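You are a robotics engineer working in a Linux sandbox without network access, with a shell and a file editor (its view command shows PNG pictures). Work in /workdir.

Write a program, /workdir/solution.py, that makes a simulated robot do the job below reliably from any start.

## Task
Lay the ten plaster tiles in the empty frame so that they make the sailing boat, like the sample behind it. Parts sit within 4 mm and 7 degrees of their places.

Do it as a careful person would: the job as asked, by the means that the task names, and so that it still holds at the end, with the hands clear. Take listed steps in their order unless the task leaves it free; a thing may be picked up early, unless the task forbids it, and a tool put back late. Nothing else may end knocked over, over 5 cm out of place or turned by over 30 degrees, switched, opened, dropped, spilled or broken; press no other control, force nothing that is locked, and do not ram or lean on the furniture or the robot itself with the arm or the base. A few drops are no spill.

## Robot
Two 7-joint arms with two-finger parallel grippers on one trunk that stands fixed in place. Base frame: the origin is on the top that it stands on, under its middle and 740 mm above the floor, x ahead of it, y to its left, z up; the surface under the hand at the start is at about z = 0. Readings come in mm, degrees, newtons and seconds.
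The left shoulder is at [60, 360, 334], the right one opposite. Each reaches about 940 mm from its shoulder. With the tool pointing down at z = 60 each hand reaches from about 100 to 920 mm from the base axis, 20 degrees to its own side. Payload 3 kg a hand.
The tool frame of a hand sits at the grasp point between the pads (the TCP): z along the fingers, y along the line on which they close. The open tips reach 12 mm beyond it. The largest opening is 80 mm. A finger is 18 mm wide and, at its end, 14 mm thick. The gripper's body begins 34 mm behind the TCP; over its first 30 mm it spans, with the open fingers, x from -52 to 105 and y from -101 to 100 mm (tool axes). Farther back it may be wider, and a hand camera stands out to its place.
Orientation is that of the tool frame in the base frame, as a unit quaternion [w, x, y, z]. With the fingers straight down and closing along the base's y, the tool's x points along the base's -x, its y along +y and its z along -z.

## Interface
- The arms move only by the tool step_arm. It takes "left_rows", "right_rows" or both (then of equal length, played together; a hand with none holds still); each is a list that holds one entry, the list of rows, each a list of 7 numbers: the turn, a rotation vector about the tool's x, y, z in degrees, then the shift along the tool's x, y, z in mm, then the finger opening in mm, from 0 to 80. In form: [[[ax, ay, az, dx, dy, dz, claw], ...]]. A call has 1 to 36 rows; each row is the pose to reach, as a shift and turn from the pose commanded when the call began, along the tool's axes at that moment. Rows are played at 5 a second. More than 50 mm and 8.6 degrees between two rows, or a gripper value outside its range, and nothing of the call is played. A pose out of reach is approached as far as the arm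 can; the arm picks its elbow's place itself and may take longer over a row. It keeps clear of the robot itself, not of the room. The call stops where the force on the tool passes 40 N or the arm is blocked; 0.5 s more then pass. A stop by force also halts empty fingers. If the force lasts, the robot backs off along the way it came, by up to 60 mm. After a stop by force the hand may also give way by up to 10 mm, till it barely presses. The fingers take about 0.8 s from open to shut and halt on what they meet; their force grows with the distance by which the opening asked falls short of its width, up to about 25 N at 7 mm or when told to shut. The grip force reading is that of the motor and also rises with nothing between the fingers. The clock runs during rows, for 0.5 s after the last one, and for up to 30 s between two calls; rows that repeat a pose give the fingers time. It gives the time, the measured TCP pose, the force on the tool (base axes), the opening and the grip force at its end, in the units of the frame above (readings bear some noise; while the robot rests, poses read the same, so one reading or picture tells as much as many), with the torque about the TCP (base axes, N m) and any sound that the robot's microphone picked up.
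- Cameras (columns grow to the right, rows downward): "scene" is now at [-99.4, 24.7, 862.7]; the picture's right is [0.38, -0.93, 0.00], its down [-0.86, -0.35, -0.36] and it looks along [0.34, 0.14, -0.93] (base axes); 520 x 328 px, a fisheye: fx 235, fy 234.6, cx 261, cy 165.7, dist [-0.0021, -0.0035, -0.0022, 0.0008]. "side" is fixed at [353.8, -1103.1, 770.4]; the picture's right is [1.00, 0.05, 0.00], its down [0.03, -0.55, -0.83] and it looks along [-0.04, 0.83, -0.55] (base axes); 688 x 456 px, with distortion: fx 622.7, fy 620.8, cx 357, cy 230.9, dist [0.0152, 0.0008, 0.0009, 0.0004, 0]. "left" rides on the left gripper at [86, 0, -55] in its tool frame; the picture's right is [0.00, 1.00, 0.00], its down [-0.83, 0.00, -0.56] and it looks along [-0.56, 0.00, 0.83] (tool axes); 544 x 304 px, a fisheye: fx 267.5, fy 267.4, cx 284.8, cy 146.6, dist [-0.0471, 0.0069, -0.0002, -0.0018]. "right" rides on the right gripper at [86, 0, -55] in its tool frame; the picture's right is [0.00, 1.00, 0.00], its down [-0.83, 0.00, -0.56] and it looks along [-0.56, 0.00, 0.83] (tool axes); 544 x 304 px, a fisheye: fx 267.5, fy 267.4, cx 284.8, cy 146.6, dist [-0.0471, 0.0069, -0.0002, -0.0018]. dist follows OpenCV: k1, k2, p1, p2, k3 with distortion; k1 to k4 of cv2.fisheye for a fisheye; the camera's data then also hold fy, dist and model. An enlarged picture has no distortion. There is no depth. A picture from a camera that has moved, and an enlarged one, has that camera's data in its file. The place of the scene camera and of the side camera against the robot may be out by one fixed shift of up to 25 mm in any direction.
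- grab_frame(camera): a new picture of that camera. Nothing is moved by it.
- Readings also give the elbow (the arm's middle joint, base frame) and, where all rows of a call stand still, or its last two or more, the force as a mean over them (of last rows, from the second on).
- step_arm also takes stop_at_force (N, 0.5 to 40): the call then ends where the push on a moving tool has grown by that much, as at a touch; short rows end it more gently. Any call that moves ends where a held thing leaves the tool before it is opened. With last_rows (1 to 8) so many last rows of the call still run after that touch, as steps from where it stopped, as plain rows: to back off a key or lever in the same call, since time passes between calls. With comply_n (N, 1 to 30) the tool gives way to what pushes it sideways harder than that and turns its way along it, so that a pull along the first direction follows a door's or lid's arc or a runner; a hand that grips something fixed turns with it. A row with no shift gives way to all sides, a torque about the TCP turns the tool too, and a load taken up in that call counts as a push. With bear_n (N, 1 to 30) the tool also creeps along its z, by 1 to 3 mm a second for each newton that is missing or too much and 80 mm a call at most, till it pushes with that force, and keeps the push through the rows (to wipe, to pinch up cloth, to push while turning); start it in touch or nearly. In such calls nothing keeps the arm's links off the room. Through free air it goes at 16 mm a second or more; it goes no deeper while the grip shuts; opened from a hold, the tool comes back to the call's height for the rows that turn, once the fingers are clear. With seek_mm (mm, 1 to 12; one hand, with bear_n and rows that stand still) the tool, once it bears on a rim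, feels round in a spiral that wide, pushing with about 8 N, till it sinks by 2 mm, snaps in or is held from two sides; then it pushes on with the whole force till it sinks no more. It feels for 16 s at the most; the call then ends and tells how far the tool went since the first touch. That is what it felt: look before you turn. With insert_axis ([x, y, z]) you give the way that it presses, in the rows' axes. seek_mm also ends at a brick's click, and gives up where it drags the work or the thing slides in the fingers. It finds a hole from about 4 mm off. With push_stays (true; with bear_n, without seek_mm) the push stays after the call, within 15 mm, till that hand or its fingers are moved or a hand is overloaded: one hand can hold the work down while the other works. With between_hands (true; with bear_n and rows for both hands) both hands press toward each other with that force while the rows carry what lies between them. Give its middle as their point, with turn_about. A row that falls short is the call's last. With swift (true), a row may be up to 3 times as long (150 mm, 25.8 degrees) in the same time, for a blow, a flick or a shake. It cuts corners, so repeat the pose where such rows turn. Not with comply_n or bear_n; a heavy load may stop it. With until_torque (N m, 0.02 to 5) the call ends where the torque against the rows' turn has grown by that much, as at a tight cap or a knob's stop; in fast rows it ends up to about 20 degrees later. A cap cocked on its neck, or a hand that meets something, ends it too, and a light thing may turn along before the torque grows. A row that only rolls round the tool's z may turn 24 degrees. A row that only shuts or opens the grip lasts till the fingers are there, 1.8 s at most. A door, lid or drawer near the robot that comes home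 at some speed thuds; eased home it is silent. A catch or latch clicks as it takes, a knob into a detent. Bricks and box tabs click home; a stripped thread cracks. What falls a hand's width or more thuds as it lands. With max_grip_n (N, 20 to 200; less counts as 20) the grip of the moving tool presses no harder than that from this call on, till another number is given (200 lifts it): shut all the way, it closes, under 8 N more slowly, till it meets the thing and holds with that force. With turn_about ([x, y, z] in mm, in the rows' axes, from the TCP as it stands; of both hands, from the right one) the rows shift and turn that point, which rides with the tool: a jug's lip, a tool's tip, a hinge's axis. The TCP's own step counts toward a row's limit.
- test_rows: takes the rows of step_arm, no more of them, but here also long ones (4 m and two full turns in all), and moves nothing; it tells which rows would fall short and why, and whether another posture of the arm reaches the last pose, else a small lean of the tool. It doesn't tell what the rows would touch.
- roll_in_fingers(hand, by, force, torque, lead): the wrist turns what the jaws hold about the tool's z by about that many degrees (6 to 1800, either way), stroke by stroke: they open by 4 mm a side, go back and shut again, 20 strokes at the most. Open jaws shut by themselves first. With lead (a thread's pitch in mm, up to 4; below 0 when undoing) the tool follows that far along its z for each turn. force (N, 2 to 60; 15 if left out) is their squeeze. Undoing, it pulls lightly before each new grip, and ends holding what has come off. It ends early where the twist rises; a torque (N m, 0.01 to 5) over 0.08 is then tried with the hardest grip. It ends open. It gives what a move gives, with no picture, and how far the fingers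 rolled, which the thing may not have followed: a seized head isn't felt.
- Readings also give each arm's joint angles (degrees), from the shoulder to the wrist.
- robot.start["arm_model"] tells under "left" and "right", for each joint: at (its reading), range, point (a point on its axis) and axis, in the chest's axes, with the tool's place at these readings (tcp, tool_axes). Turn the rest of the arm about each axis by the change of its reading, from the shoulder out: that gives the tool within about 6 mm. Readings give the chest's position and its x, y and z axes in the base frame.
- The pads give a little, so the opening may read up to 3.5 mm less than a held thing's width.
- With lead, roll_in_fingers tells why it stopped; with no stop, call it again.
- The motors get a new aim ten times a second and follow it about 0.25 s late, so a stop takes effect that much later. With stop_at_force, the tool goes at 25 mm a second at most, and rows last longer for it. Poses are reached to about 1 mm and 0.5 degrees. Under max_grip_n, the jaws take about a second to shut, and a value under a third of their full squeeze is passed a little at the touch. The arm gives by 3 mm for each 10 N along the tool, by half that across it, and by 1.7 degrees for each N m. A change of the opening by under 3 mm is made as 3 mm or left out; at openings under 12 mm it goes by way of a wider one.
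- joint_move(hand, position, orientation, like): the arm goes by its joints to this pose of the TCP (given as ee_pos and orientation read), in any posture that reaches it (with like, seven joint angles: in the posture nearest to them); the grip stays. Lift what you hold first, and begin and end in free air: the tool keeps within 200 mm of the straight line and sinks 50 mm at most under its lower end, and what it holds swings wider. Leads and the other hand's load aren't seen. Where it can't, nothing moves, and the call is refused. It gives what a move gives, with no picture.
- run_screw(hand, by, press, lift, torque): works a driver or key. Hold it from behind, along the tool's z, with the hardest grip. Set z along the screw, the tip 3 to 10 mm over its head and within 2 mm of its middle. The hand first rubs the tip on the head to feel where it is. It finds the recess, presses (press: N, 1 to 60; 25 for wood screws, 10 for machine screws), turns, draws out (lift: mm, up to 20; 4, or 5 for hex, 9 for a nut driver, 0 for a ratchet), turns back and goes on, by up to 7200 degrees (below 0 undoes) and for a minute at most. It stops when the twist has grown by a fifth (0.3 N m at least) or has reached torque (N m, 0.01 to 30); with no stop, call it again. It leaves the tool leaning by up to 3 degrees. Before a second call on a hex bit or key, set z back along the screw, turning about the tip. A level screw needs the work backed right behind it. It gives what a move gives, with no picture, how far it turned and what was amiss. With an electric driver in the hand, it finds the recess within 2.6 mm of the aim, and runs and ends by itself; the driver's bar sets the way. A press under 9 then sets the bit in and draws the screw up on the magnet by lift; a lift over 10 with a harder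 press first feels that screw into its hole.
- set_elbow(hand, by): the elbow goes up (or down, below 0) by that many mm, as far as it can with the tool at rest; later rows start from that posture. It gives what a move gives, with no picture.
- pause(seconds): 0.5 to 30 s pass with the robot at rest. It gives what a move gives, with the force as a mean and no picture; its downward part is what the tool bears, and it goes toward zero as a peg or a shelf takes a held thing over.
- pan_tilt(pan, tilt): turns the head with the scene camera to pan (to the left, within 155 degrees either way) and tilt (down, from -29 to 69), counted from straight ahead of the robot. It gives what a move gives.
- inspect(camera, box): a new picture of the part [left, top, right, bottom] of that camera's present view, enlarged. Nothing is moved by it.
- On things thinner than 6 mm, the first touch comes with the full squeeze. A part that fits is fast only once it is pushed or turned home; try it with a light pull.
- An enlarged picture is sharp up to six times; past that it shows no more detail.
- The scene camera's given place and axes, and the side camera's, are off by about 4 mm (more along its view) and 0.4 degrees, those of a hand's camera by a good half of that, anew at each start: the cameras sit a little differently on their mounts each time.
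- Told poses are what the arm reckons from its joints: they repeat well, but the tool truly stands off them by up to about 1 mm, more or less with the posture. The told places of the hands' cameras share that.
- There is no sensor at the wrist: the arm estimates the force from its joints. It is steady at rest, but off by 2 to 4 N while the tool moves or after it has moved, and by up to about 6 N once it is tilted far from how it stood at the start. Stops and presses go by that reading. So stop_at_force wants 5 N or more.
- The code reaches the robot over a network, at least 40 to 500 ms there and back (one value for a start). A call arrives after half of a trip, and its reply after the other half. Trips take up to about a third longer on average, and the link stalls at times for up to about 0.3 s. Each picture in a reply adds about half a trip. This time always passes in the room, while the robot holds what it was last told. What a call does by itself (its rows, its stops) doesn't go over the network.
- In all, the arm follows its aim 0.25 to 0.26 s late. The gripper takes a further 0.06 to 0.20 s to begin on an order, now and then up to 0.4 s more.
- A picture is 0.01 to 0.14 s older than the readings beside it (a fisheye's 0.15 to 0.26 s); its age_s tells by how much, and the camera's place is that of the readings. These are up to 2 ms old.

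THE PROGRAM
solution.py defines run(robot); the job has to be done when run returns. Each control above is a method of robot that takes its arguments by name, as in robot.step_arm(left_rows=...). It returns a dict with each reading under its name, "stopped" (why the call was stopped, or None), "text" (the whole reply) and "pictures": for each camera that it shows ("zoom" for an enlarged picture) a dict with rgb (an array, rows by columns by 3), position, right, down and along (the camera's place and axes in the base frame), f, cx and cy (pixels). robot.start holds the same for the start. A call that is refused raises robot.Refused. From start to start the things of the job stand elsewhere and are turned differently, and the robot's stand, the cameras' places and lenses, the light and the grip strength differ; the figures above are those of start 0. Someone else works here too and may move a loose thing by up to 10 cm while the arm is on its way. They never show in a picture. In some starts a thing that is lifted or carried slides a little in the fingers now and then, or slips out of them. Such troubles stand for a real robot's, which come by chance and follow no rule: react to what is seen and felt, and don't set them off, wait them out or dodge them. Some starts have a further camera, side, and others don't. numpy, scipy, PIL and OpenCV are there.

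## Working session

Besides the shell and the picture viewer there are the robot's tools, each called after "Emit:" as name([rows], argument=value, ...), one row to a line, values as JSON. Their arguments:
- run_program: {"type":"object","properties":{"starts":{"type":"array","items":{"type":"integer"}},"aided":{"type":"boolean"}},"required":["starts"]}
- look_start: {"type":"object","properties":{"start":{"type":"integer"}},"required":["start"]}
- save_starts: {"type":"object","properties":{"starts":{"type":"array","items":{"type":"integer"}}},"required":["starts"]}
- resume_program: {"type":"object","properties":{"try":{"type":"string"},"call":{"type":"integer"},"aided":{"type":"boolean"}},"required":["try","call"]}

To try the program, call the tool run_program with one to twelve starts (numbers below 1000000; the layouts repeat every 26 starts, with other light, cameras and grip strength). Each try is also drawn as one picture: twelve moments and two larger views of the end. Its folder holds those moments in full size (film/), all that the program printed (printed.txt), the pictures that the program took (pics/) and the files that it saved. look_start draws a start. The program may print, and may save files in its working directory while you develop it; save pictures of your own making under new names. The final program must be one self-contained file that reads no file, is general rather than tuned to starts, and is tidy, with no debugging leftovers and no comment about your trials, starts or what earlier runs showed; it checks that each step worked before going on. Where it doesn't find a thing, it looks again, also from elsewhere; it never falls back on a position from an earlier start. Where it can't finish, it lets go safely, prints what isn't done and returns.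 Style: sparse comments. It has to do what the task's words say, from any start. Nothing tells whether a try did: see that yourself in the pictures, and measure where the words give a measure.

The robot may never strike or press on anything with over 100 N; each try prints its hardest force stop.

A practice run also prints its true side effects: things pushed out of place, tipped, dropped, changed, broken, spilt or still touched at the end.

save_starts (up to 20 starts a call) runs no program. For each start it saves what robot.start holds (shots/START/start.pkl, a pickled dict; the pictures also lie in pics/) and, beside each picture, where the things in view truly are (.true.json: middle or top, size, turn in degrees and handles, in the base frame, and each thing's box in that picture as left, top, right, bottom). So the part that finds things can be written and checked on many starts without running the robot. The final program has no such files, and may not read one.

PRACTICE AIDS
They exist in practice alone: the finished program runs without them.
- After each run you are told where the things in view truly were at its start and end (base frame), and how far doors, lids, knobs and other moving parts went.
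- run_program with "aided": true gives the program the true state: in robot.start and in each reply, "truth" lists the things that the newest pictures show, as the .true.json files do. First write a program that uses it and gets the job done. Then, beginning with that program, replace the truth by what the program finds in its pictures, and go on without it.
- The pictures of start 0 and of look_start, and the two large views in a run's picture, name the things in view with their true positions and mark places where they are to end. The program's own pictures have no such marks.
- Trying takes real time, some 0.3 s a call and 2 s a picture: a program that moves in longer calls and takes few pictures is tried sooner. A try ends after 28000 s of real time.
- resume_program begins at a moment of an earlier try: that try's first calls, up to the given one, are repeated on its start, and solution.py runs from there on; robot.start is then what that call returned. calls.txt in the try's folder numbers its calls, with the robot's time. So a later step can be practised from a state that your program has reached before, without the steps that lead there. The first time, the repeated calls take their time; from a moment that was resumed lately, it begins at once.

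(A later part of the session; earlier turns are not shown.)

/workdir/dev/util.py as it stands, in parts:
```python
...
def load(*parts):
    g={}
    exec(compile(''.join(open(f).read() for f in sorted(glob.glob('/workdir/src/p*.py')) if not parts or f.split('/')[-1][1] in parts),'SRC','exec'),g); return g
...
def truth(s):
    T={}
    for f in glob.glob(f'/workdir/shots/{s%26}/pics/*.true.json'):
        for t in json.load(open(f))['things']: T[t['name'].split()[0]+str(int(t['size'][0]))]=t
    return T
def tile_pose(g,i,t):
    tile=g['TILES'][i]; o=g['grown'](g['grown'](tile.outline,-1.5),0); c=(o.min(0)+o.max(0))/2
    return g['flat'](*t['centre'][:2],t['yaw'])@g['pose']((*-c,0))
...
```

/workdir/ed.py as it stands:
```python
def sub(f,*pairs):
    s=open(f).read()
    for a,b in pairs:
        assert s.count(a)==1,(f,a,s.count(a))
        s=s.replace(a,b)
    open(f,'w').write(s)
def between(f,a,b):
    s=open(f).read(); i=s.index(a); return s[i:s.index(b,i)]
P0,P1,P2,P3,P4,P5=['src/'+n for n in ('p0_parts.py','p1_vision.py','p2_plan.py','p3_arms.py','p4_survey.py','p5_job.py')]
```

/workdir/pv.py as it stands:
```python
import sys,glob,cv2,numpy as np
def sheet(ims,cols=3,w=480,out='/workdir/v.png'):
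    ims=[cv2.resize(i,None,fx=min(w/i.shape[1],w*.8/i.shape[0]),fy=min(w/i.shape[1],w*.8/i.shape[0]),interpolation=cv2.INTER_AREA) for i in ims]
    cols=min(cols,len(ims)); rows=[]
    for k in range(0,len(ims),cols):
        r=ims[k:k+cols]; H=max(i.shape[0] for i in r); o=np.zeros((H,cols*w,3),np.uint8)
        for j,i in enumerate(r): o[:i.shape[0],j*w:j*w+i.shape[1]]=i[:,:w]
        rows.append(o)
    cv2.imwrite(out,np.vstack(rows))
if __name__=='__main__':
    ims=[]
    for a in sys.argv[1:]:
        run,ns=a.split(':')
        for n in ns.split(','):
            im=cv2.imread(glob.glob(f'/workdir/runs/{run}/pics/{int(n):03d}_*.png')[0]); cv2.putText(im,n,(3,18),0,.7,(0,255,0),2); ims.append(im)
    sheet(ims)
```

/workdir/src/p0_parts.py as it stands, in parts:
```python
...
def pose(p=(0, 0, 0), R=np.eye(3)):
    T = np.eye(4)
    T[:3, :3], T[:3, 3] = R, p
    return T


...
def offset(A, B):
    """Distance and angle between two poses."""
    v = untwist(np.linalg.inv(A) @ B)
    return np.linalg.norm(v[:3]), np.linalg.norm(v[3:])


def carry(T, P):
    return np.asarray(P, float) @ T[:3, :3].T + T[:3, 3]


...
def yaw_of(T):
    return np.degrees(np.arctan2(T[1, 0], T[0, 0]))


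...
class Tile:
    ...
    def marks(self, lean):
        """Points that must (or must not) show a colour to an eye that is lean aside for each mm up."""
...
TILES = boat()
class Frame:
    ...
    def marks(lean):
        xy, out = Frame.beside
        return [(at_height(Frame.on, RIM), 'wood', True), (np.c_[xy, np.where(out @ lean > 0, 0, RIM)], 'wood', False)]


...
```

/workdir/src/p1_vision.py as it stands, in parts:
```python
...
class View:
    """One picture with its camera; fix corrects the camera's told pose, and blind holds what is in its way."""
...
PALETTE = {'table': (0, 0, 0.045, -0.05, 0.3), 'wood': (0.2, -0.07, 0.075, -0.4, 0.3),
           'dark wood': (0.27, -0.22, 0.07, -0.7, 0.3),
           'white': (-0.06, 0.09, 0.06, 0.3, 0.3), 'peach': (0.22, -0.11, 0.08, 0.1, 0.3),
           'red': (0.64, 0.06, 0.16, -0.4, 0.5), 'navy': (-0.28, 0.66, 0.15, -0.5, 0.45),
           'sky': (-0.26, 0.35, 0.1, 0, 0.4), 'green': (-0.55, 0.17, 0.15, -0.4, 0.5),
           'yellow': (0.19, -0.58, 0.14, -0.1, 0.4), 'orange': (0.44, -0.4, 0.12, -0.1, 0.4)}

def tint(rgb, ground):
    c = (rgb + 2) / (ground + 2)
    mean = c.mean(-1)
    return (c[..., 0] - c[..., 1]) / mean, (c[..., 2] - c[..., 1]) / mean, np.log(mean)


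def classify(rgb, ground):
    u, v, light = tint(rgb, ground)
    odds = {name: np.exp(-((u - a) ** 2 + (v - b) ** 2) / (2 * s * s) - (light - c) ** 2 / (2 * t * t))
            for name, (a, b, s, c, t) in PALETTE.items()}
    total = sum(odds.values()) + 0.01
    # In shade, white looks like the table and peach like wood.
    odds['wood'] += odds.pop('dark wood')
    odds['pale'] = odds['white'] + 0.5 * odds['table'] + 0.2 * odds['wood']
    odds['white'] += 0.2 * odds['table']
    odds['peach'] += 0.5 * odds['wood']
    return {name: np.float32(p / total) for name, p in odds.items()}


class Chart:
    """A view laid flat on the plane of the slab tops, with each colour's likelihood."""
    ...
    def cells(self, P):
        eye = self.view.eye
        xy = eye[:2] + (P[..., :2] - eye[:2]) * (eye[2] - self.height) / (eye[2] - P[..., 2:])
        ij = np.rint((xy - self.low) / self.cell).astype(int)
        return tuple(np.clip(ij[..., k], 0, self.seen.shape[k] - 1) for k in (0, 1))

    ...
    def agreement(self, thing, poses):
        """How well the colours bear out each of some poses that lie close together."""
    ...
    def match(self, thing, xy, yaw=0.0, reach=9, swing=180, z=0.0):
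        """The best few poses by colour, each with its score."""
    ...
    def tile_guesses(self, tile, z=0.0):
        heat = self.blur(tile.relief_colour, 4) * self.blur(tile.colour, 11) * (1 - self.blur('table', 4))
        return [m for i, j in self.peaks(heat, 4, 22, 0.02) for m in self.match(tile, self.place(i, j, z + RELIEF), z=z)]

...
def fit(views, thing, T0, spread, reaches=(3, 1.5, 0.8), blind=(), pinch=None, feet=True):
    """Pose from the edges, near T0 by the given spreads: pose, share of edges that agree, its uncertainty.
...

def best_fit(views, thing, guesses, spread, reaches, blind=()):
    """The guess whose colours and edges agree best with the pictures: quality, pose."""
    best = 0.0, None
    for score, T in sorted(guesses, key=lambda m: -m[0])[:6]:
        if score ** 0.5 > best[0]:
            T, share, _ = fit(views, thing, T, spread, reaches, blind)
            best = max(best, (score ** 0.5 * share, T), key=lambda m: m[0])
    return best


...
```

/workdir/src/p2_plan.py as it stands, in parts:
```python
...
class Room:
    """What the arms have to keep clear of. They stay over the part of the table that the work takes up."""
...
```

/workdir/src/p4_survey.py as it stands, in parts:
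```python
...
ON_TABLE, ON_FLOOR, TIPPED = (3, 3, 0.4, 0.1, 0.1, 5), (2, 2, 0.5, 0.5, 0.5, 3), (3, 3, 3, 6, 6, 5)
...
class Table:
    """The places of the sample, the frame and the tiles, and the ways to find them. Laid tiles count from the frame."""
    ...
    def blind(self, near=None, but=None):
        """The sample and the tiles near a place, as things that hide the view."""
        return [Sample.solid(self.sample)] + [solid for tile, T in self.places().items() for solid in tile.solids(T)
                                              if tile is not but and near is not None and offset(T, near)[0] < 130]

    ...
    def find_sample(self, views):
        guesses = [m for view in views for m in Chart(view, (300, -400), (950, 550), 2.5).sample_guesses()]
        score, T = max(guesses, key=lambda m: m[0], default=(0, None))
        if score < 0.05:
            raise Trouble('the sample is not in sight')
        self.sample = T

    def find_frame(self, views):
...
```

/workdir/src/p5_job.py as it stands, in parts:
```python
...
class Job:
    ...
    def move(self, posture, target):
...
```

Emit:
run_program(starts=[80,96,97,98,99,100,101,102,103])

```text
start 80: the program ran to its end; ended at 676 s after 479 calls; force stops 0; side effects: none; picture: runs/028_start80/film.png
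truly, at the start (base frame, mm): plaque frame middle [250.0, -32.0, 12.0], turned -15.0 degrees; sea tile middle [333.0, 288.0, 12.0], turned 70.0 degrees; sea tile middle [483.0, -264.0, 12.0], turned 122.0 degrees; wave tile middle [336.0, -346.0, 12.0], turned 149.0 degrees; wave tile middle [216.0, 278.0, 12.0], turned -105.0 degrees; hull tile middle [148.0, -229.0, 12.0], turned 106.0 degrees; sail tile middle [378.0, -218.0, 12.0], turned -2.0 degrees; sail tile middle [506.0, 94.0, 12.0], turned -144.0 degrees; sky tile middle [231.0, -258.0, 12.0], turned -55.0 degrees; sky tile middle [524.0, 297.0, 12.0], turned -116.0 degrees; sky tile middle [169.0, 141.0, 12.0], turned 0.0 degrees; art brush middle [703.0, -475.0, 125.0], turned 5.0 degrees; art brush middle [710.0, -485.0, 126.0], turned 8.0 degrees; art brush middle [695.0, -508.0, 126.0], turned -72.0 degrees; art brush middle [705.0, -502.0, 126.0], turned -41.0 degrees; tall glass middle [688.0, -489.0, 75.0], turned -90.0 degrees
truly, at the end (base frame, mm): plaque frame middle [250.0, -32.0, 12.0], turned -14.0 degrees; sea tile middle [198.0, -70.0, 26.0], turned -15.0 degrees; sea tile middle [274.0, -88.0, 26.0], turned -14.0 degrees; wave tile middle [185.0, -41.0, 26.0], turned -15.0 degrees; wave tile middle [304.0, -68.0, 26.0], turned -14.0 degrees; hull tile middle [246.0, -53.0, 26.0], turned -15.0 degrees; sail tile middle [235.0, -2.0, 26.0], turned -14.0 degrees; sail tile middle [288.0, -16.0, 26.0], turned -13.0 degrees; sky tile middle [199.0, -8.0, 26.0], turned -14.0 degrees; sky tile middle [223.0, 22.0, 26.0], turned -14.0 degrees; sky tile middle [303.0, -16.0, 26.0], turned -14.0 degrees
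Setback: the tile is not seen in the fingers.
Setback: the tile is not seen in the fingers.
All ten tiles are laid.

start 96: the program ran to its end; ended at 470 s after 379 calls; force stops 0; side effects: none; picture: runs/028_start96/film.png
truly, at the start (base frame, mm): plaque frame middle [298.0, 19.0, 12.0], turned -74.0 degrees; sea tile middle [323.0, 327.0, 12.0], turned 90.0 degrees; sea tile middle [410.0, -178.0, 12.0], turned -95.0 degrees; wave tile middle [502.0, -195.0, 12.0], turned 92.0 degrees; wave tile middle [314.0, 420.0, 12.0], turned -90.0 degrees; hull tile middle [125.0, -76.0, 12.0], turned 72.0 degrees; sail tile middle [337.0, -215.0, 12.0], turned -80.0 degrees; sail tile middle [384.0, 221.0, 12.0], turned -170.0 degrees; sky tile middle [232.0, -254.0, 12.0], turned -30.0 degrees; sky tile middle [436.0, 327.0, 12.0], turned -95.0 degrees; sky tile middle [243.0, 234.0, 12.0], turned 63.0 degrees; art brush middle [703.0, -425.0, 125.0], turned 5.0 degrees; art brush middle [710.0, -436.0, 126.0], turned 8.0 degrees; art brush middle [695.0, -459.0, 126.0], turned -72.0 degrees; art brush middle [705.0, -453.0, 126.0], turned -41.0 degrees; tall glass middle [688.0, -439.0, 75.0], turned -90.0 degrees
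truly, at the end (base frame, mm): plaque frame middle [298.0, 19.0, 12.0], turned -74.0 degrees; sea tile middle [241.0, 46.0, 26.0], turned -74.0 degrees; sea tile middle [261.0, -27.0, 26.0], turned -75.0 degrees; wave tile middle [260.0, 72.0, 26.0], turned -74.0 degrees; wave tile middle [295.0, -46.0, 26.0], turned -74.0 degrees; hull tile middle [278.0, 14.0, 26.0], turned -76.0 degrees; sail tile middle [317.0, 47.0, 26.0], turned -74.0 degrees; sail tile middle [332.0, -8.0, 26.0], turned -74.0 degrees; sky tile middle [293.0, 75.0, 26.0], turned -74.0 degrees; sky tile middle [331.0, 69.0, 26.0], turned -75.0 degrees; sky tile middle [339.0, -19.0, 26.0], turned -74.0 degrees
All ten tiles are laid.

start 97: the program ran to its end; ended at 592 s after 460 calls; force stops 0; side effects: none; picture: runs/028_start97/film.png
truly, at the start (base frame, mm): plaque frame middle [296.0, 176.0, 12.0], turned 158.0 degrees; sea tile middle [307.0, 481.0, 12.0], turned 89.0 degrees; sea tile middle [408.0, -7.0, 12.0], turned -117.0 degrees; wave tile middle [331.0, -126.0, 12.0], turned 126.0 degrees; wave tile middle [303.0, 575.0, 12.0], turned -138.0 degrees; hull tile middle [203.0, -37.0, 12.0], turned 72.0 degrees; sail tile middle [302.0, -1.0, 12.0], turned 124.0 degrees; sail tile middle [404.0, 392.0, 12.0], turned -143.0 degrees; sky tile middle [174.0, -146.0, 12.0], turned -1.0 degrees; sky tile middle [377.0, 570.0, 12.0], turned 73.0 degrees; sky tile middle [216.0, 407.0, 12.0], turned 39.0 degrees; sample plaque middle [591.0, 263.0, 93.0], turned -121.0 degrees; art brush middle [703.0, -275.0, 125.0], turned 5.0 degrees; art brush middle [710.0, -286.0, 126.0], turned 8.0 degrees; art brush middle [705.0, -303.0, 126.0], turned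 -41.0 degrees; art brush middle [695.0, -309.0, 126.0], turned -72.0 degrees
truly, at the end (base frame, mm): plaque frame middle [297.0, 175.0, 12.0], turned 159.0 degrees; sea tile middle [353.0, 207.0, 26.0], turned 159.0 degrees; sea tile middle [280.0, 233.0, 26.0], turned 159.0 degrees; wave tile middle [363.0, 176.0, 26.0], turned 159.0 degrees; wave tile middle [246.0, 217.0, 26.0], turned 160.0 degrees; hull tile middle [305.0, 197.0, 26.0], turned 159.0 degrees; sail tile middle [309.0, 144.0, 26.0], turned 159.0 degrees; sail tile middle [257.0, 166.0, 26.0], turned 159.0 degrees; sky tile middle [345.0, 145.0, 26.0], turned 159.0 degrees; sky tile middle [318.0, 119.0, 26.0], turned 159.0 degrees; sky tile middle [243.0, 167.0, 26.0], turned 159.0 degrees
Setback: the hull tile slipped out.
Setback: the flower sail tile slipped out.
All ten tiles are laid.

start 98: the program ran to its end; ended at 600 s after 477 calls; force stops 0; side effects: none; picture: runs/028_start98/film.png
truly, at the start (base frame, mm): plaque frame middle [260.0, 115.0, 12.0], turned -103.0 degrees; sea tile middle [255.0, 470.0, 12.0], turned 105.0 degrees; sea tile middle [344.0, -114.0, 12.0], turned -70.0 degrees; wave tile middle [376.0, -253.0, 12.0], turned 157.0 degrees; wave tile middle [319.0, 366.0, 12.0], turned 144.0 degrees; hull tile middle [107.0, -47.0, 12.0], turned 92.0 degrees; sail tile middle [220.0, -119.0, 12.0], turned 72.0 degrees; sail tile middle [419.0, 277.0, 12.0], turned -144.0 degrees; sky tile middle [132.0, -237.0, 12.0], turned 10.0 degrees; sky tile middle [423.0, 425.0, 12.0], turned 84.0 degrees; sky tile middle [232.0, 310.0, 12.0], turned 107.0 degrees; sample plaque middle [542.0, 87.0, 93.0], turned -65.0 degrees; art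 brush middle [653.0, -325.0, 125.0], turned 5.0 degrees; paint box middle [640.0, 550.0, 8.0], turned -86.0 degrees; art brush middle [660.0, -336.0, 126.0], turned 8.0 degrees; art brush middle [655.0, -353.0, 126.0], turned -41.0 degrees
truly, at the end (base frame, mm): plaque frame middle [260.0, 115.0, 12.0], turned -103.0 degrees; sea tile middle [221.0, 167.0, 26.0], turned -103.0 degrees; sea tile middle [205.0, 91.0, 26.0], turned -103.0 degrees; wave tile middle [251.0, 180.0, 26.0], turned -103.0 degrees; wave tile middle [226.0, 60.0, 26.0], turned -103.0 degrees; hull tile middle [238.0, 119.0, 26.0], turned -103.0 degrees; sail tile middle [288.0, 130.0, 26.0], turned -103.0 degrees; sail tile middle [277.0, 76.0, 26.0], turned -104.0 degrees; sky tile middle [282.0, 166.0, 26.0], turned -103.0 degrees; sky tile middle [313.0, 142.0, 26.0], turned -104.0 degrees; sky tile middle [277.0, 62.0, 26.0], turned -103.0 degrees
Setback: the small-cloud sky tile slipped out.
All ten tiles are laid.

start 99: the program ran to its end; ended at 469 s after 356 calls; force stops 0; side effects: none; picture: runs/028_start99/film.png
truly, at the start (base frame, mm): plaque frame middle [310.0, -12.0, 12.0], turned -82.0 degrees; sea tile middle [284.0, 228.0, 12.0], turned 57.0 degrees; sea tile middle [420.0, -253.0, 12.0], turned -79.0 degrees; wave tile middle [367.0, -365.0, 12.0], turned 146.0 degrees; wave tile middle [168.0, 276.0, 12.0], turned -131.0 degrees; hull tile middle [128.0, -173.0, 12.0], turned 49.0 degrees; sail tile middle [256.0, -250.0, 12.0], turned 178.0 degrees; sail tile middle [463.0, 178.0, 12.0], turned 166.0 degrees; sky tile middle [283.0, -401.0, 12.0], turned -61.0 degrees; sky tile middle [390.0, 358.0, 12.0], turned 16.0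 degrees; sky tile middle [147.0, 159.0, 12.0], turned -19.0 degrees; sample plaque middle [585.0, -82.0, 93.0], turned -73.0 degrees; art brush middle [703.0, -475.0, 125.0], turned 5.0 degrees; art brush middle [710.0, -485.0, 126.0], turned 8.0 degrees; art brush middle [695.0, -508.0, 126.0], turned -72.0 degrees; art brush middle [705.0, -502.0, 126.0], turned -41.0 degrees
truly, at the end (base frame, mm): plaque frame middle [310.0, -12.0, 12.0], turned -82.0 degrees; sea tile middle [256.0, 23.0, 26.0], turned -83.0 degrees; sea tile middle [266.0, -53.0, 26.0], turned -83.0 degrees; wave tile middle [278.0, 46.0, 26.0], turned -83.0 degrees; wave tile middle [297.0, -76.0, 26.0], turned -82.0 degrees; hull tile middle [289.0, -15.0, 26.0], turned -83.0 degrees; sail tile middle [332.0, 13.0, 26.0], turned -83.0 degrees; sail tile middle [339.0, -41.0, 26.0], turned -83.0 degrees; sky tile middle [313.0, 45.0, 26.0], turned -82.0 degrees; sky tile middle [350.0, 34.0, 26.0], turned -82.0 degrees; sky tile middle [344.0, -53.0, 26.0], turned -82.0 degrees
All ten tiles are laid.

start 100: the program ran to its end; ended at 567 s after 384 calls; force stops 0; side effects: none; picture: runs/028_start100/film.png
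truly, at the start (base frame, mm): plaque frame middle [269.0, 150.0, 12.0], turned -13.0 degrees; sea tile middle [352.0, 479.0, 12.0], turned 87.0 degrees; sea tile middle [385.0, -58.0, 12.0], turned -82.0 degrees; wave tile middle [486.0, -120.0, 12.0], turned 112.0 degrees; wave tile middle [223.0, 559.0, 12.0], turned -78.0 degrees; hull tile middle [194.0, -57.0, 12.0], turned 81.0 degrees; sail tile middle [295.0, -9.0, 12.0], turned 57.0 degrees; sail tile middle [401.0, 318.0, 12.0], turned -148.0 degrees; sky tile middle [173.0, -158.0, 12.0], turned -24.0 degrees; sky tile middle [512.0, 425.0, 12.0], turned -72.0 degrees; sky tile middle [270.0, 405.0, 12.0], turned 86.0 degrees; sample plaque middle [562.0, 59.0, 93.0], turned -119.0 degrees; art brush middle [703.0, -275.0, 125.0], turned 5.0 degrees; art brush middle [710.0, -286.0, 126.0], turned 8.0 degrees; paint box middle [690.0, 600.0, 8.0], turned -86.0 degrees; art brush middle [705.0, -303.0, 126.0], turned -41.0 degrees
truly, at the end (base frame, mm): plaque frame middle [270.0, 150.0, 12.0], turned -13.0 degrees; sea tile middle [321.0, 189.0, 26.0], turned 167.0 degrees; sea tile middle [244.0, 205.0, 26.0], turned 168.0 degrees; wave tile middle [335.0, 161.0, 26.0], turned 168.0 degrees; wave tile middle [214.0, 183.0, 26.0], turned 167.0 degrees; hull tile middle [273.0, 172.0, 26.0], turned 168.0 degrees; sail tile middle [285.0, 121.0, 26.0], turned 168.0 degrees; sail tile middle [231.0, 132.0, 26.0], turned 167.0 degrees; sky tile middle [322.0, 128.0, 26.0], turned 167.0 degrees; sky tile middle [299.0, 97.0, 26.0], turned 168.0 degrees; sky tile middle [217.0, 132.0, 26.0], turned 167.0 degrees
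All ten tiles are laid.

start 101: the program ran to its end; ended at 528 s after 341 calls; force stops 0; side effects: none; picture: runs/028_start101/film.png
truly, at the start (base frame, mm): plaque frame middle [307.0, 7.0, 12.0], turned 3.0 degrees; sea tile middle [313.0, 301.0, 12.0], turned 74.0 degrees; sea tile middle [415.0, -270.0, 12.0], turned -125.0 degrees; wave tile middle [286.0, -394.0, 12.0], turned 115.0 degrees; wave tile middle [248.0, 297.0, 12.0], turned -116.0 degrees; hull tile middle [101.0, -142.0, 12.0], turned 77.0 degrees; sail tile middle [256.0, -213.0, 12.0], turned 80.0 degrees; sail tile middle [319.0, 188.0, 12.0], turned -168.0 degrees; sky tile middle [280.0, -318.0, 12.0], turned -46.0 degrees; sky tile middle [448.0, 289.0, 12.0], turned -98.0 degrees; sky tile middle [228.0, 204.0, 12.0], turned 15.0 degrees; sample plaque middle [586.0, -38.0, 93.0], turned -74.0 degrees; art brush middle [703.0, -475.0, 125.0], turned 5.0 degrees; art brush middle [710.0, -485.0, 126.0], turned 8.0 degrees; art brush middle [695.0, -508.0, 126.0], turned -72.0 degrees; art brush middle [705.0, -502.0, 126.0], turned -41.0 degrees
truly, at the end (base frame, mm): plaque frame middle [307.0, 7.0, 12.0], turned 3.0 degrees; sea tile middle [268.0, -45.0, 26.0], turned 3.0 degrees; sea tile middle [346.0, -39.0, 26.0], turned 4.0 degrees; wave tile middle [249.0, -21.0, 26.0], turned 3.0 degrees; wave tile middle [370.0, -9.0, 26.0], turned 3.0 degrees; hull tile middle [310.0, -15.0, 26.0], turned 2.0 degrees; sail tile middle [284.0, 31.0, 26.0], turned 3.0 degrees; sail tile middle [340.0, 34.0, 26.0], turned 3.0 degrees; sky tile middle [252.0, 14.0, 26.0], turned 3.0 degrees; sky tile middle [266.0, 50.0, 26.0], turned 3.0 degrees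; sky tile middle [353.0, 39.0, 26.0], turned 3.0 degrees
All ten tiles are laid.

start 102: the program ran to its end; ended at 493 s after 383 calls; force stops 0; side effects: none; picture: runs/028_start102/film.png
truly, at the start (base frame, mm): plaque frame middle [339.0, 22.0, 12.0], turned -88.0 degrees; sea tile middle [356.0, 322.0, 12.0], turned 32.0 degrees; sea tile middle [408.0, -186.0, 12.0], turned 172.0 degrees; wave tile middle [306.0, -296.0, 12.0], turned 152.0 degrees; wave tile middle [261.0, 372.0, 12.0], turned 99.0 degrees; hull tile middle [183.0, -129.0, 12.0], turned 80.0 degrees; sail tile middle [300.0, -151.0, 12.0], turned 69.0 degrees; sail tile middle [457.0, 182.0, 12.0], turned 134.0 degrees; sky tile middle [185.0, -272.0, 12.0], turned 122.0 degrees; sky tile middle [478.0, 282.0, 12.0], turned -89.0 degrees; sky tile middle [215.0, 244.0, 12.0], turned 19.0 degrees; sample plaque middle [580.0, -45.0, 93.0], turned -64.0 degrees; paint box middle [690.0, 450.0, 8.0], turned -86.0 degrees; art brush middle [695.0, -459.0, 126.0], turned -72.0 degrees; art brush middle [705.0, -453.0, 126.0], turned -41.0 degrees; tall glass middle [688.0, -439.0, 75.0], turned -90.0 degrees
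truly, at the end (base frame, mm): plaque frame middle [339.0, 22.0, 12.0], turned -88.0 degrees; sea tile middle [289.0, 61.0, 26.0], turned -89.0 degrees; sea tile middle [292.0, -16.0, 26.0], turned -88.0 degrees; wave tile middle [314.0, 82.0, 26.0], turned -88.0 degrees; wave tile middle [320.0, -41.0, 26.0], turned -88.0 degrees; hull tile middle [317.0, 20.0, 26.0], turned -89.0 degrees; sail tile middle [363.0, 45.0, 26.0], turned -88.0 degrees; sail tile middle [364.0, -10.0, 26.0], turned -88.0 degrees; sky tile middle [348.0, 76.0, 26.0], turned -88.0 degrees; sky tile middle [384.0, 63.0, 26.0], turned -88.0 degrees; sky tile middle [370.0, -24.0, 26.0], turned -89.0 degrees
All ten tiles are laid.

start 103: the program ran to its end; ended at 1029 s after 871 calls; force stops 0; side effects: none; picture: runs/028_start103/film.png
truly, at the start (base frame, mm): plaque frame middle [352.0, 95.0, 12.0], turned -92.0 degrees; sea tile middle [288.0, 310.0, 12.0], turned 77.0 degrees; sea tile middle [504.0, -91.0, 12.0], turned -58.0 degrees; wave tile middle [399.0, -306.0, 12.0], turned 115.0 degrees; wave tile middle [377.0, 361.0, 12.0], turned -77.0 degrees; hull tile middle [197.0, -33.0, 12.0], turned 58.0 degrees; sail tile middle [340.0, -171.0, 12.0], turned 31.0 degrees; sail tile middle [377.0, 253.0, 12.0], turned -167.0 degrees; sky tile middle [283.0, -316.0, 12.0], turned -56.0 degrees; sky tile middle [452.0, 387.0, 12.0], turned -116.0 degrees; sky tile middle [136.0, 182.0, 12.0], turned -121.0 degrees; sample plaque middle [573.0, 145.0, 93.0], turned -119.0 degrees; art brush middle [703.0, -375.0, 125.0], turned 5.0 degrees; art brush middle [710.0, -385.0, 126.0], turned 8.0 degrees; art brush middle [695.0, -408.0, 126.0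], turned -72.0 degrees; art brush middle [705.0, -402.0, 126.0], turned -41.0 degrees
truly, at the end (base frame, mm): plaque frame middle [352.0, 95.0, 12.0], turned -92.0 degrees; sea tile middle [288.0, 310.0, 12.0], turned 77.0 degrees; sea tile middle [303.0, 60.0, 26.0], turned -92.0 degrees; wave tile middle [330.0, 158.0, 26.0], turned -91.0 degrees; wave tile middle [330.0, 34.0, 26.0], turned -92.0 degrees; hull tile middle [330.0, 94.0, 26.0], turned -92.0 degrees; sail tile middle [378.0, 116.0, 26.0], turned -92.0 degrees; sail tile middle [375.0, 62.0, 26.0], turned -91.0 degrees; sky tile middle [364.0, 151.0, 26.0], turned -92.0 degrees; sky tile middle [399.0, 134.0, 26.0], turned -92.0 degrees; sky tile middle [380.0, 48.0, 26.0], turned -92.0 degrees
Setback: the small-cloud sky tile slipped out.
Setback: the large-cloud sky tile slipped out.
Setback: a tile is not in sight.
Setback: a tile is not in sight.
Setback: a tile is not in sight.
Setback: a tile is not in sight.
Setback: a tile is not in sight.
Setback: a tile is not in sight.
Setback: a tile is not in sight.
Setback: a tile is not in sight.
Not laid: orange-fish sea tile.
```

```bash
cd /workdir; grep -E 'found|locate|TROUBLE|scene' runs/028_start103/log.txt | sed 's/  */ /g; s/np.float64//g' | cut -c1-140 | head -24; ls runs/028_start103/pics | grep png | head -34 | tr '\n' ' '; python pv.py 028_start103:10,11,12,41,42,43 
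```

```text
[12 p6 9s] scene frame 0.72
[37 p12 57s] found sun sky tile 0.88 [136.61 170.73]
[37 p12 57s] found small-cloud sky tile 0.86 [ 280.48 -310.78]
[37 p12 57s] found flower sail tile 0.8 [381.05 268.1 ]
[37 p12 57s] found star wave tile 0.73 [378.03 354.36]
[37 p12 57s] found hull tile 0.71 [196.83 -33.2 ]
[37 p12 57s] found large-cloud sky tile 0.67 [460.09 387.48]
[37 p12 57s] found heart sail tile 0.58 [ 356.44 -177.59]
[37 p12 57s] found shell wave tile 0.57 [ 401.85 -310.85]
[37 p12 57s] found white-fish sea tile 0.55 [505.36 -96.51]
[45 p16 71s] scene frame 0.76
[56 p19 88s] locate orange-fish sea tile 0.0 [] None None
[151 p49 198s] TROUBLE the small-cloud sky tile slipped out 
[161 p52 213s] locate orange-fish sea tile 0.0 [] None None
[161 p52 213s] locate small-cloud sky tile 0.89 [(0.82), (0.83), (0.83), (0.82)] [ 275.71 -275.7 -0.1 -0.27 0.7 -40.32] 0.74
[169 p56 222s] scene frame 0.76
[180 p59 240s] locate orange-fish sea tile 0.0 [] None None
[248 p81 316s] TROUBLE the large-cloud sky tile slipped out 
[258 p84 331s] locate orange-fish sea tile 0.0 [(0.0), (0.0), (0.0)] None None
[258 p84 331s] locate large-cloud sky tile 0.91 [(0.82), (0.83), (0.82), (0.82)] [ 453.34 393.08 0.01 -2.38 3.5 -113.64] 3.57
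[266 p88 339s] scene frame 0.76
[277 p91 358s] locate orange-fish sea tile 0.0 [] None None
[483 p159 593s] scene frame 0.65
[495 p162 616s] locate orange-fish sea tile 0.02 [(0.0), (0.01), (0.01)] [287.43 94.04 6.48 -24.99 -34.37 -44.97] 41.35
000_left.png 000_right.png 000_scene.png 000_side.png 001_left.png 002_right.png 010_scene.png 011_zoom.png 012_zoom.png 013_zoom.png 018_zoom.png 023_zoom.png 028_zoom.png 036_zoom.png 040_zoom.png 045_zoom.png 051_scene.png 052_zoom.png 053_zoom.png 054_zoom.png 059_zoom.png 064_zoom.png 067_zoom.png 074_zoom.png 075_zoom.png 080_zoom.png 081_zoom.png 086_zoom.png 087_zoom.png 091_zoom.png 092_zoom.png 097_zoom.png 098_zoom.png 103_zoom.png Traceback (most recent call last):
  File "/workdir/pv.py", line 15, in <module>
    im=cv2.imread(glob.glob(f'/workdir/runs/{run}/pics/{int(n):03d}_*.png')[0]); cv2.putText(im,n,(3,18),0,.7,(0,255,0),2); ims.append(im)
                  ~~~~~~~~~~~~~~~~~~~~~~~~~~~~~~~~~~~~~~~~~~~~~~~~~~~~~~~~~^^^
IndexError: list index out of range
```

```bash
cd /workdir; python pv.py 028_start103:12,13,74,75,86,87
```

```text
(no output)
```

View /workdir/v.png

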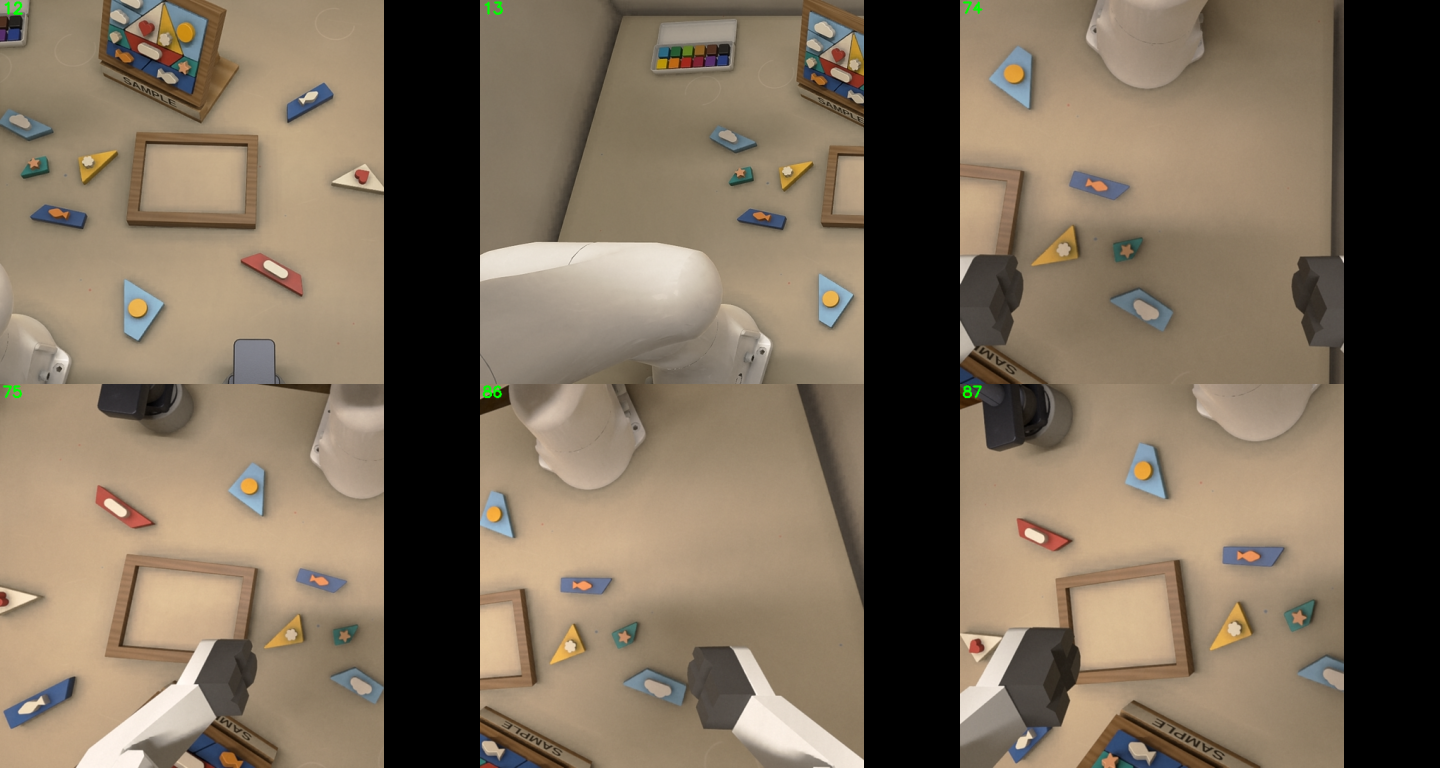

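```bash
cd /workdir; cat > t35.py <<'E'
from dev.util import *
g=load(); g['note']=lambda *a:None; globals().update({k:v for k,v in g.items() if not k.startswith('__')})
TR=truth(103); tile=TILES[0]; Tt=tile_pose(g,0,TR[KEY[0]])
for n in (12,13,74,75,86,87):
    v=pic(g,'028_start103',n); ch=Chart(v,(-40,-620),(700,720),1.5)
    G=ch.tile_guesses(tile); G2=ch.match(tile,Tt[:2,3],yaw_of(Tt),24,20); T=G2[0][1]
    eye=carry(np.linalg.inv(T),v.eye); row=[]
    for pts,col,w in tile.marks(eye[:2]/(eye[2]-14)):
        ij=ch.cells(carry(T,pts)); row.append((col,round(float(ch.maps[col][ij].mean()),2),np.median(np.array(tint(ch.rgb[ij],ch.ground[ij])),1)))
    print(n,[round(m[0],2) for m in G],round(G2[0][0],2),round(fit([v],tile,T,ON_TABLE,(4,2,1.5))[1],2),*row[:2])
E
python t35.py
```

```text
12 [np.float64(0.59), np.float64(0.46), np.float64(0.18), np.float64(0.18), np.float64(0.15), np.float64(0.18), np.float64(0.18), np.float64(0.16), np.float64(0.5), np.float64(0.42)] 0.6 0.65 ('navy', 0.67, array([-0.24,  0.56, -0.43], dtype=float32)) ('orange', 0.89, array([ 0.42, -0.37, -0.06], dtype=float32))
13 [np.float64(0.58), np.float64(0.47), np.float64(0.18), np.float64(0.18), np.float64(0.15), np.float64(0.18), np.float64(0.19), np.float64(0.16), np.float64(0.36), np.float64(0.39), np.float64(0.23)] 0.57 0.51 ('navy', 0.65, array([-0.23,  0.54, -0.4 ], dtype=float32)) ('orange', 0.88, array([ 0.42, -0.36, -0.05], dtype=float32))
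74 [np.float64(0.09), np.float64(0.08), np.float64(0.03), np.float64(0.03), np.float64(0.03)] 0.09 1.0 ('navy', 0.28, array([-0.16,  0.41, -0.24], dtype=float32)) ('orange', 0.34, array([ 0.34, -0.2 ,  0.  ], dtype=float32))
75 [np.float64(0.26), np.float64(0.25), np.float64(0.16), np.float64(0.04), np.float64(0.04), np.float64(0.03), np.float64(0.26), np.float64(0.24), np.float64(0.07), np.float64(0.06)] 0.07 1.0 ('navy', 0.25, array([-0.16,  0.41, -0.23], dtype=float32)) ('orange', 0.27, array([ 0.33, -0.18,  0.  ], dtype=float32))
86 [np.float64(0.1), np.float64(0.08), np.float64(0.03), np.float64(0.02), np.float64(0.02)] 0.1 1.0 ('navy', 0.28, array([-0.17,  0.42, -0.25], dtype=float32)) ('orange', 0.34, array([ 0.34, -0.2 ,  0.  ], dtype=float32))
87 [np.float64(0.14), np.float64(0.11)] 0.13 1.0 ('navy', 0.29, array([-0.16,  0.41, -0.27], dtype=float32)) ('orange', 0.46, array([ 0.35, -0.22, -0.02], dtype=float32))
```

```bash
cd /workdir; cat > t36.py <<'E'
# head-view detection on recorded runs
from dev.util import *
import os
g=load(); g['note']=lambda *a:None; globals().update({k:v for k,v in g.items() if not k.startswith('__')})
FEET=int(os.environ.get('FEET',1)); f0=fit
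g['fit']=lambda *a,**k: f0(*a,**k,feet=bool(FEET))
runs=sorted(glob.glob('runs/02[468]_*'))[int(sys.argv[1])::int(sys.argv[2])]; out=[]; fq=[]
for d in runs:
    run=d[5:]; s=int(run.split('start')[1]); TR=truth(s)
    files=sorted(glob.glob(d+'/pics/*_zoom.png'))[:3]; V=[pic(g,run,f) for f in files]
    class A: pass
    arms=A(); arms.room=Room(); tb=Table(arms); tb.find_sample(V); g['note']=lambda *a:fq.append(a[1]); seen=tb.find_frame(V)
    for v in V: v.move(pose(np.r_[TR['plaque202']['centre'][:2],0]-seen))
    tb.find_sample(V); blind=tb.blind(); Tt=[tile_pose(g,i,TR[k]) for i,k in enumerate(KEY)]
    R=np.zeros((10,5))
    for v in V:
        ch=Chart(v,(-40,-620),(700,720),1.5,blind)
        for i,tile in enumerate(TILES):
            for sc,T in sorted(ch.tile_guesses(tile),key=lambda m:-m[0])[:6]:
                if sc<0.03: continue
                T,sh,_=g['fit']([v],tile,T,ON_TABLE,(4,2,1.5),blind); q=sc**.5*sh; dd=[offset(T,P)[0] for P in Tt]
                if dd[i]<10 and offset(T,Tt[i])[1]<20:
                    if q>R[i,0]: R[i,0]=q; R[i,4]=sc
                elif dd[i]<22: R[i,1]=max(R[i,1],q)
                elif min(dd)<22: R[i,2]=max(R[i,2],q)
                else: R[i,3]=max(R[i,3],q)
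    out+=[(run,i,R[i]) for i in range(10)]
Q=np.array([o[2] for o in out])
print('frame',np.percentile(fq,[0,50]),'right',np.percentile(Q[:,0][Q[:,0]>0],[0,3,10,50]),'unseen',(Q[:,0]==0).sum(),'flip wins',(Q[:,1]>Q[:,0]).sum(),'other tile',np.percentile(Q[:,2],[90,100]),'elsewhere',np.percentile(Q[:,3],[90,97,100]))
for o in sorted(out,key=lambda o:o[2][0]-o[2][1:4].max())[:5]: print('  ',*o)
E
time (FEET=1 python t36.py 0 1 > o1 & FEET=0 python t36.py 0 1 > o2; wait); cat o1 o2
```

```text
frame [0.61 0.77] right [0.22 0.42 0.5  0.67] unseen 2 flip wins 0 other tile [0.29 0.53] elsewhere [0.21 0.26 0.48]
   028_start100 3 [0. 0. 0. 0. 0.]
   028_start97 7 [0. 0. 0. 0. 0.]
   026_start88 5 [0.31 0.06 0.26 0.12 0.5 ]
   028_start80 1 [0.43 0.38 0.   0.11 0.65]
   026_start80 1 [0.47 0.42 0.   0.11 0.63]
frame [0.49 0.82] right [0.15 0.54 0.61 0.8 ] unseen 2 flip wins 1 other tile [0.29 0.52] elsewhere [0.22 0.26 0.48]
   026_start79 3 [0.15 0.15 0.   0.   0.2 ]
   028_start100 3 [0. 0. 0. 0. 0.]
   028_start97 7 [0. 0. 0. 0. 0.]
   024_start57 5 [0.44 0.12 0.41 0.13 0.45]
   028_start80 8 [0.53 0.45 0.   0.14 0.29]
real	2m34.465s
user	4m59.690s
sys	0m1.026s
```

```bash
cd /workdir; python - <<'E'
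from ed import *
sub(P1,("""def best_fit(views, thing, guesses, spread, reaches, blind=()):""","""def best_fit(views, thing, guesses, spread, reaches, blind=(), feet=True):"""),
("fit(views, thing, T, spread, reaches, blind)\n            best","fit(views, thing, T, spread, reaches, blind, feet=feet)\n            best"),
("""    odds = {name: np.exp(-((u - a) ** 2 + (v - b) ** 2) / (2 * s * s) - (light - c) ** 2 / (2 * t * t))
            for name, (a, b, s, c, t) in PALETTE.items()}
""","""
    def odds_of(a, b, s, c, t):
        return np.exp(-((u - a) ** 2 + (v - b) ** 2) / (2 * s * s) - (light - c) ** 2 / (2 * t * t))

    odds = {name: odds_of(*colour) for name, colour in PALETTE.items()}
    for name, colour in GLARE.items():
        odds[name] += odds_of(*colour)
"""),
("""def tint(rgb""","""GLARE = {'navy': (-0.16, 0.42, 0.06, -0.25, 0.2), 'orange': (0.34, -0.21, 0.06, 0, 0.2)}


def tint(rgb"""))
s=open(P1).read().replace("0.4)}\n\n\nGLARE","0.4)}\nGLARE"); open(P1,'w').write(s)
E
cat > t37.py <<'E'
# tints of tiles in recorded close looks, and the resulting colour scores
from dev.util import *
g=load(); g['note']=lambda *a:None; globals().update({k:v for k,v in g.items() if not k.startswith('__')})
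out={}
for run,n,i,vd,blind,Tt,G in pickle.load(open('looks.pkl','rb')):
    v=View.__new__(View); v.__dict__=dict(vd); v.rgb=np.float32(v.rgb); tile=TILES[i]
    G=[m for m in G if offset(Tt,m[1])[1]<15 and offset(Tt,m[1])[0]<6]
    if not G: continue
    T=max(G,key=lambda m:m[0])[1]; ch=Chart(v,Tt[:2,3]-170,Tt[:2,3]+170,1.0,blind); eye=carry(np.linalg.inv(T),v.eye); row=[]
    for pts,col,w in tile.marks(eye[:2]/(eye[2]-14)):
        ij=ch.cells(carry(T,pts)); row.append(np.r_[ch.maps[col][ij].mean(),np.median(np.array(tint(ch.rgb[ij],ch.ground[ij])),1)])
    out.setdefault(i,[]).append((ch.agreement(tile,T[None])[0],run,n,row))
for i,R in sorted(out.items()):
    R.sort(key=lambda r:r[0]); print(i,TILES[i].colour,len(R),np.percentile([r[0] for r in R],[0,25,50]))
    for r in R[:2]: print('     ',r[1],r[2],r[3][0],r[3][1],r[3][2][0].round(2))
E
python t35.py | sed 's/np.float64//g; s/, dtype=float32//g' | cut -c1-250; python t37.py
```

```text
12 [(0.62), (0.49), (0.18), (0.18), (0.15), (0.18), (0.18), (0.16), (0.52), (0.44)] 0.62 0.65 ('navy', 0.69, array([-0.24,  0.56, -0.43])) ('orange', 0.9, array([ 0.42, -0.37, -0.06]))
13 [(0.62), (0.49), (0.18), (0.18), (0.15), (0.18), (0.19), (0.16), (0.49), (0.43)] 0.61 0.48 ('navy', 0.69, array([-0.22,  0.53, -0.38])) ('orange', 0.89, array([ 0.42, -0.38, -0.05]))
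74 [(0.43), (0.3), (0.03), (0.03), (0.03), (0.22), (0.24)] 0.43 1.0 ('navy', 0.61, array([-0.16,  0.41, -0.24])) ('orange', 0.7, array([ 0.34, -0.2 ,  0.  ]))
75 [(0.26), (0.25), (0.16), (0.36), (0.25), (0.04), (0.04), (0.03), (0.27), (0.23)] 0.36 1.0 ('navy', 0.54, array([-0.15,  0.38, -0.24])) ('orange', 0.62, array([ 0.33, -0.18,  0.  ]))
86 [(0.41), (0.31), (0.24), (0.34), (0.03), (0.02), (0.02)] 0.4 1.0 ('navy', 0.56, array([-0.16,  0.39, -0.26])) ('orange', 0.71, array([ 0.33, -0.2 , -0.  ]))
87 [(0.48), (0.34), (0.27), (0.38), (0.03), (0.02), (0.02)] 0.47 1.0 ('navy', 0.59, array([-0.16,  0.41, -0.27])) ('orange', 0.78, array([ 0.35, -0.22, -0.02]))
0 navy 19 [0.53 0.58 0.7 ]
      024_start56 39 [ 0.7  -0.23  0.6  -1.09] [ 0.76  0.42 -0.48 -0.38] 0.0
      022_start35 69 [ 0.77 -0.23  0.62 -0.96] [ 0.79  0.55 -0.56 -0.71] 0.05
1 navy 22 [0.38 0.63 0.65]
      024_start56 124 [ 0.72 -0.27  0.65 -1.09] [ 0.52 -0.02  0.01 -0.32] 0.0
      022_start30 80 [ 0.77 -0.27  0.63 -1.01] [ 0.52  0.    0.   -0.2 ] 0.0
2 green 15 [0.5  0.55 0.58]
      023_start35 158 [ 0.94 -0.55  0.1  -0.56] [ 0.54  0.   -0.01  0.03] 0.0
      022_start35 152 [ 0.95 -0.57  0.11 -0.56] [ 0.53  0.   -0.01  0.03] 0.0
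3 green 16 [0.38 0.4  0.46]
      024_start64 319 [ 0.96 -0.61  0.07 -0.65] [ 0.39  0.27 -0.22 -0.25] 0.0
      024_start64 363 [ 0.96 -0.55  0.07 -0.62] [ 0.41  0.26 -0.22 -0.24] 0.0
4 red 16 [0.21 0.24 0.4 ]
      024_start56 324 [ 0.44  1.07 -0.13 -1.15] [ 0.48 -0.   -0.01 -0.25] 0.01
      022_start29 255 [ 0.43  0.88 -0.15 -1.22] [ 0.52  0.    0.   -0.23] 0.01
5 sky 16 [0.26 0.4  0.58]
      023_start34 133 [ 0.49 -0.23  0.22 -0.59] [ 0.54 -0.    0.   -0.15] 0.0
      023_start34 129 [ 0.49 -0.23  0.22 -0.57] [ 0.56 -0.    0.01 -0.11] 0.0
6 sky 16 [0.55 0.6  0.66]
      023_start35 295 [ 0.76 -0.24  0.31 -0.21] [ 0.72 -0.01  0.06 -0.01] 0.0
      024_start56 224 [ 0.69 -0.26  0.27 -0.41] [ 0.81 -0.03  0.07  0.06] 0.0
7 sky 14 [0.34 0.51 0.57]
      024_start56 287 [ 0.72 -0.25  0.34 -0.11] [ 0.48  0.31 -0.97 -0.48] 0.0
      023_start34 279 [ 0.6  -0.24  0.28 -0.55] [ 0.76  0.34 -0.86 -0.65] 0.0
8 white 16 [0.1  0.14 0.24]
      023_start34 367 [ 0.23  0.    0.01 -0.2 ] [ 0.53  1.07 -0.1  -0.94] 0.11
      022_start39 498 [ 0.34 -0.01  0.02 -0.07] [ 0.45  1.08 -0.1  -1.04] 0.14
9 yellow 13 [0.4  0.48 0.59]
      023_start34 343 [ 0.82  0.22 -0.73 -0.65] [ 0.5   0.01  0.   -0.21] 0.01
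      024_start64 485 [ 0.89  0.17 -0.66 -0.36] [ 0.52 -0.   -0.   -0.14] 0.0
```

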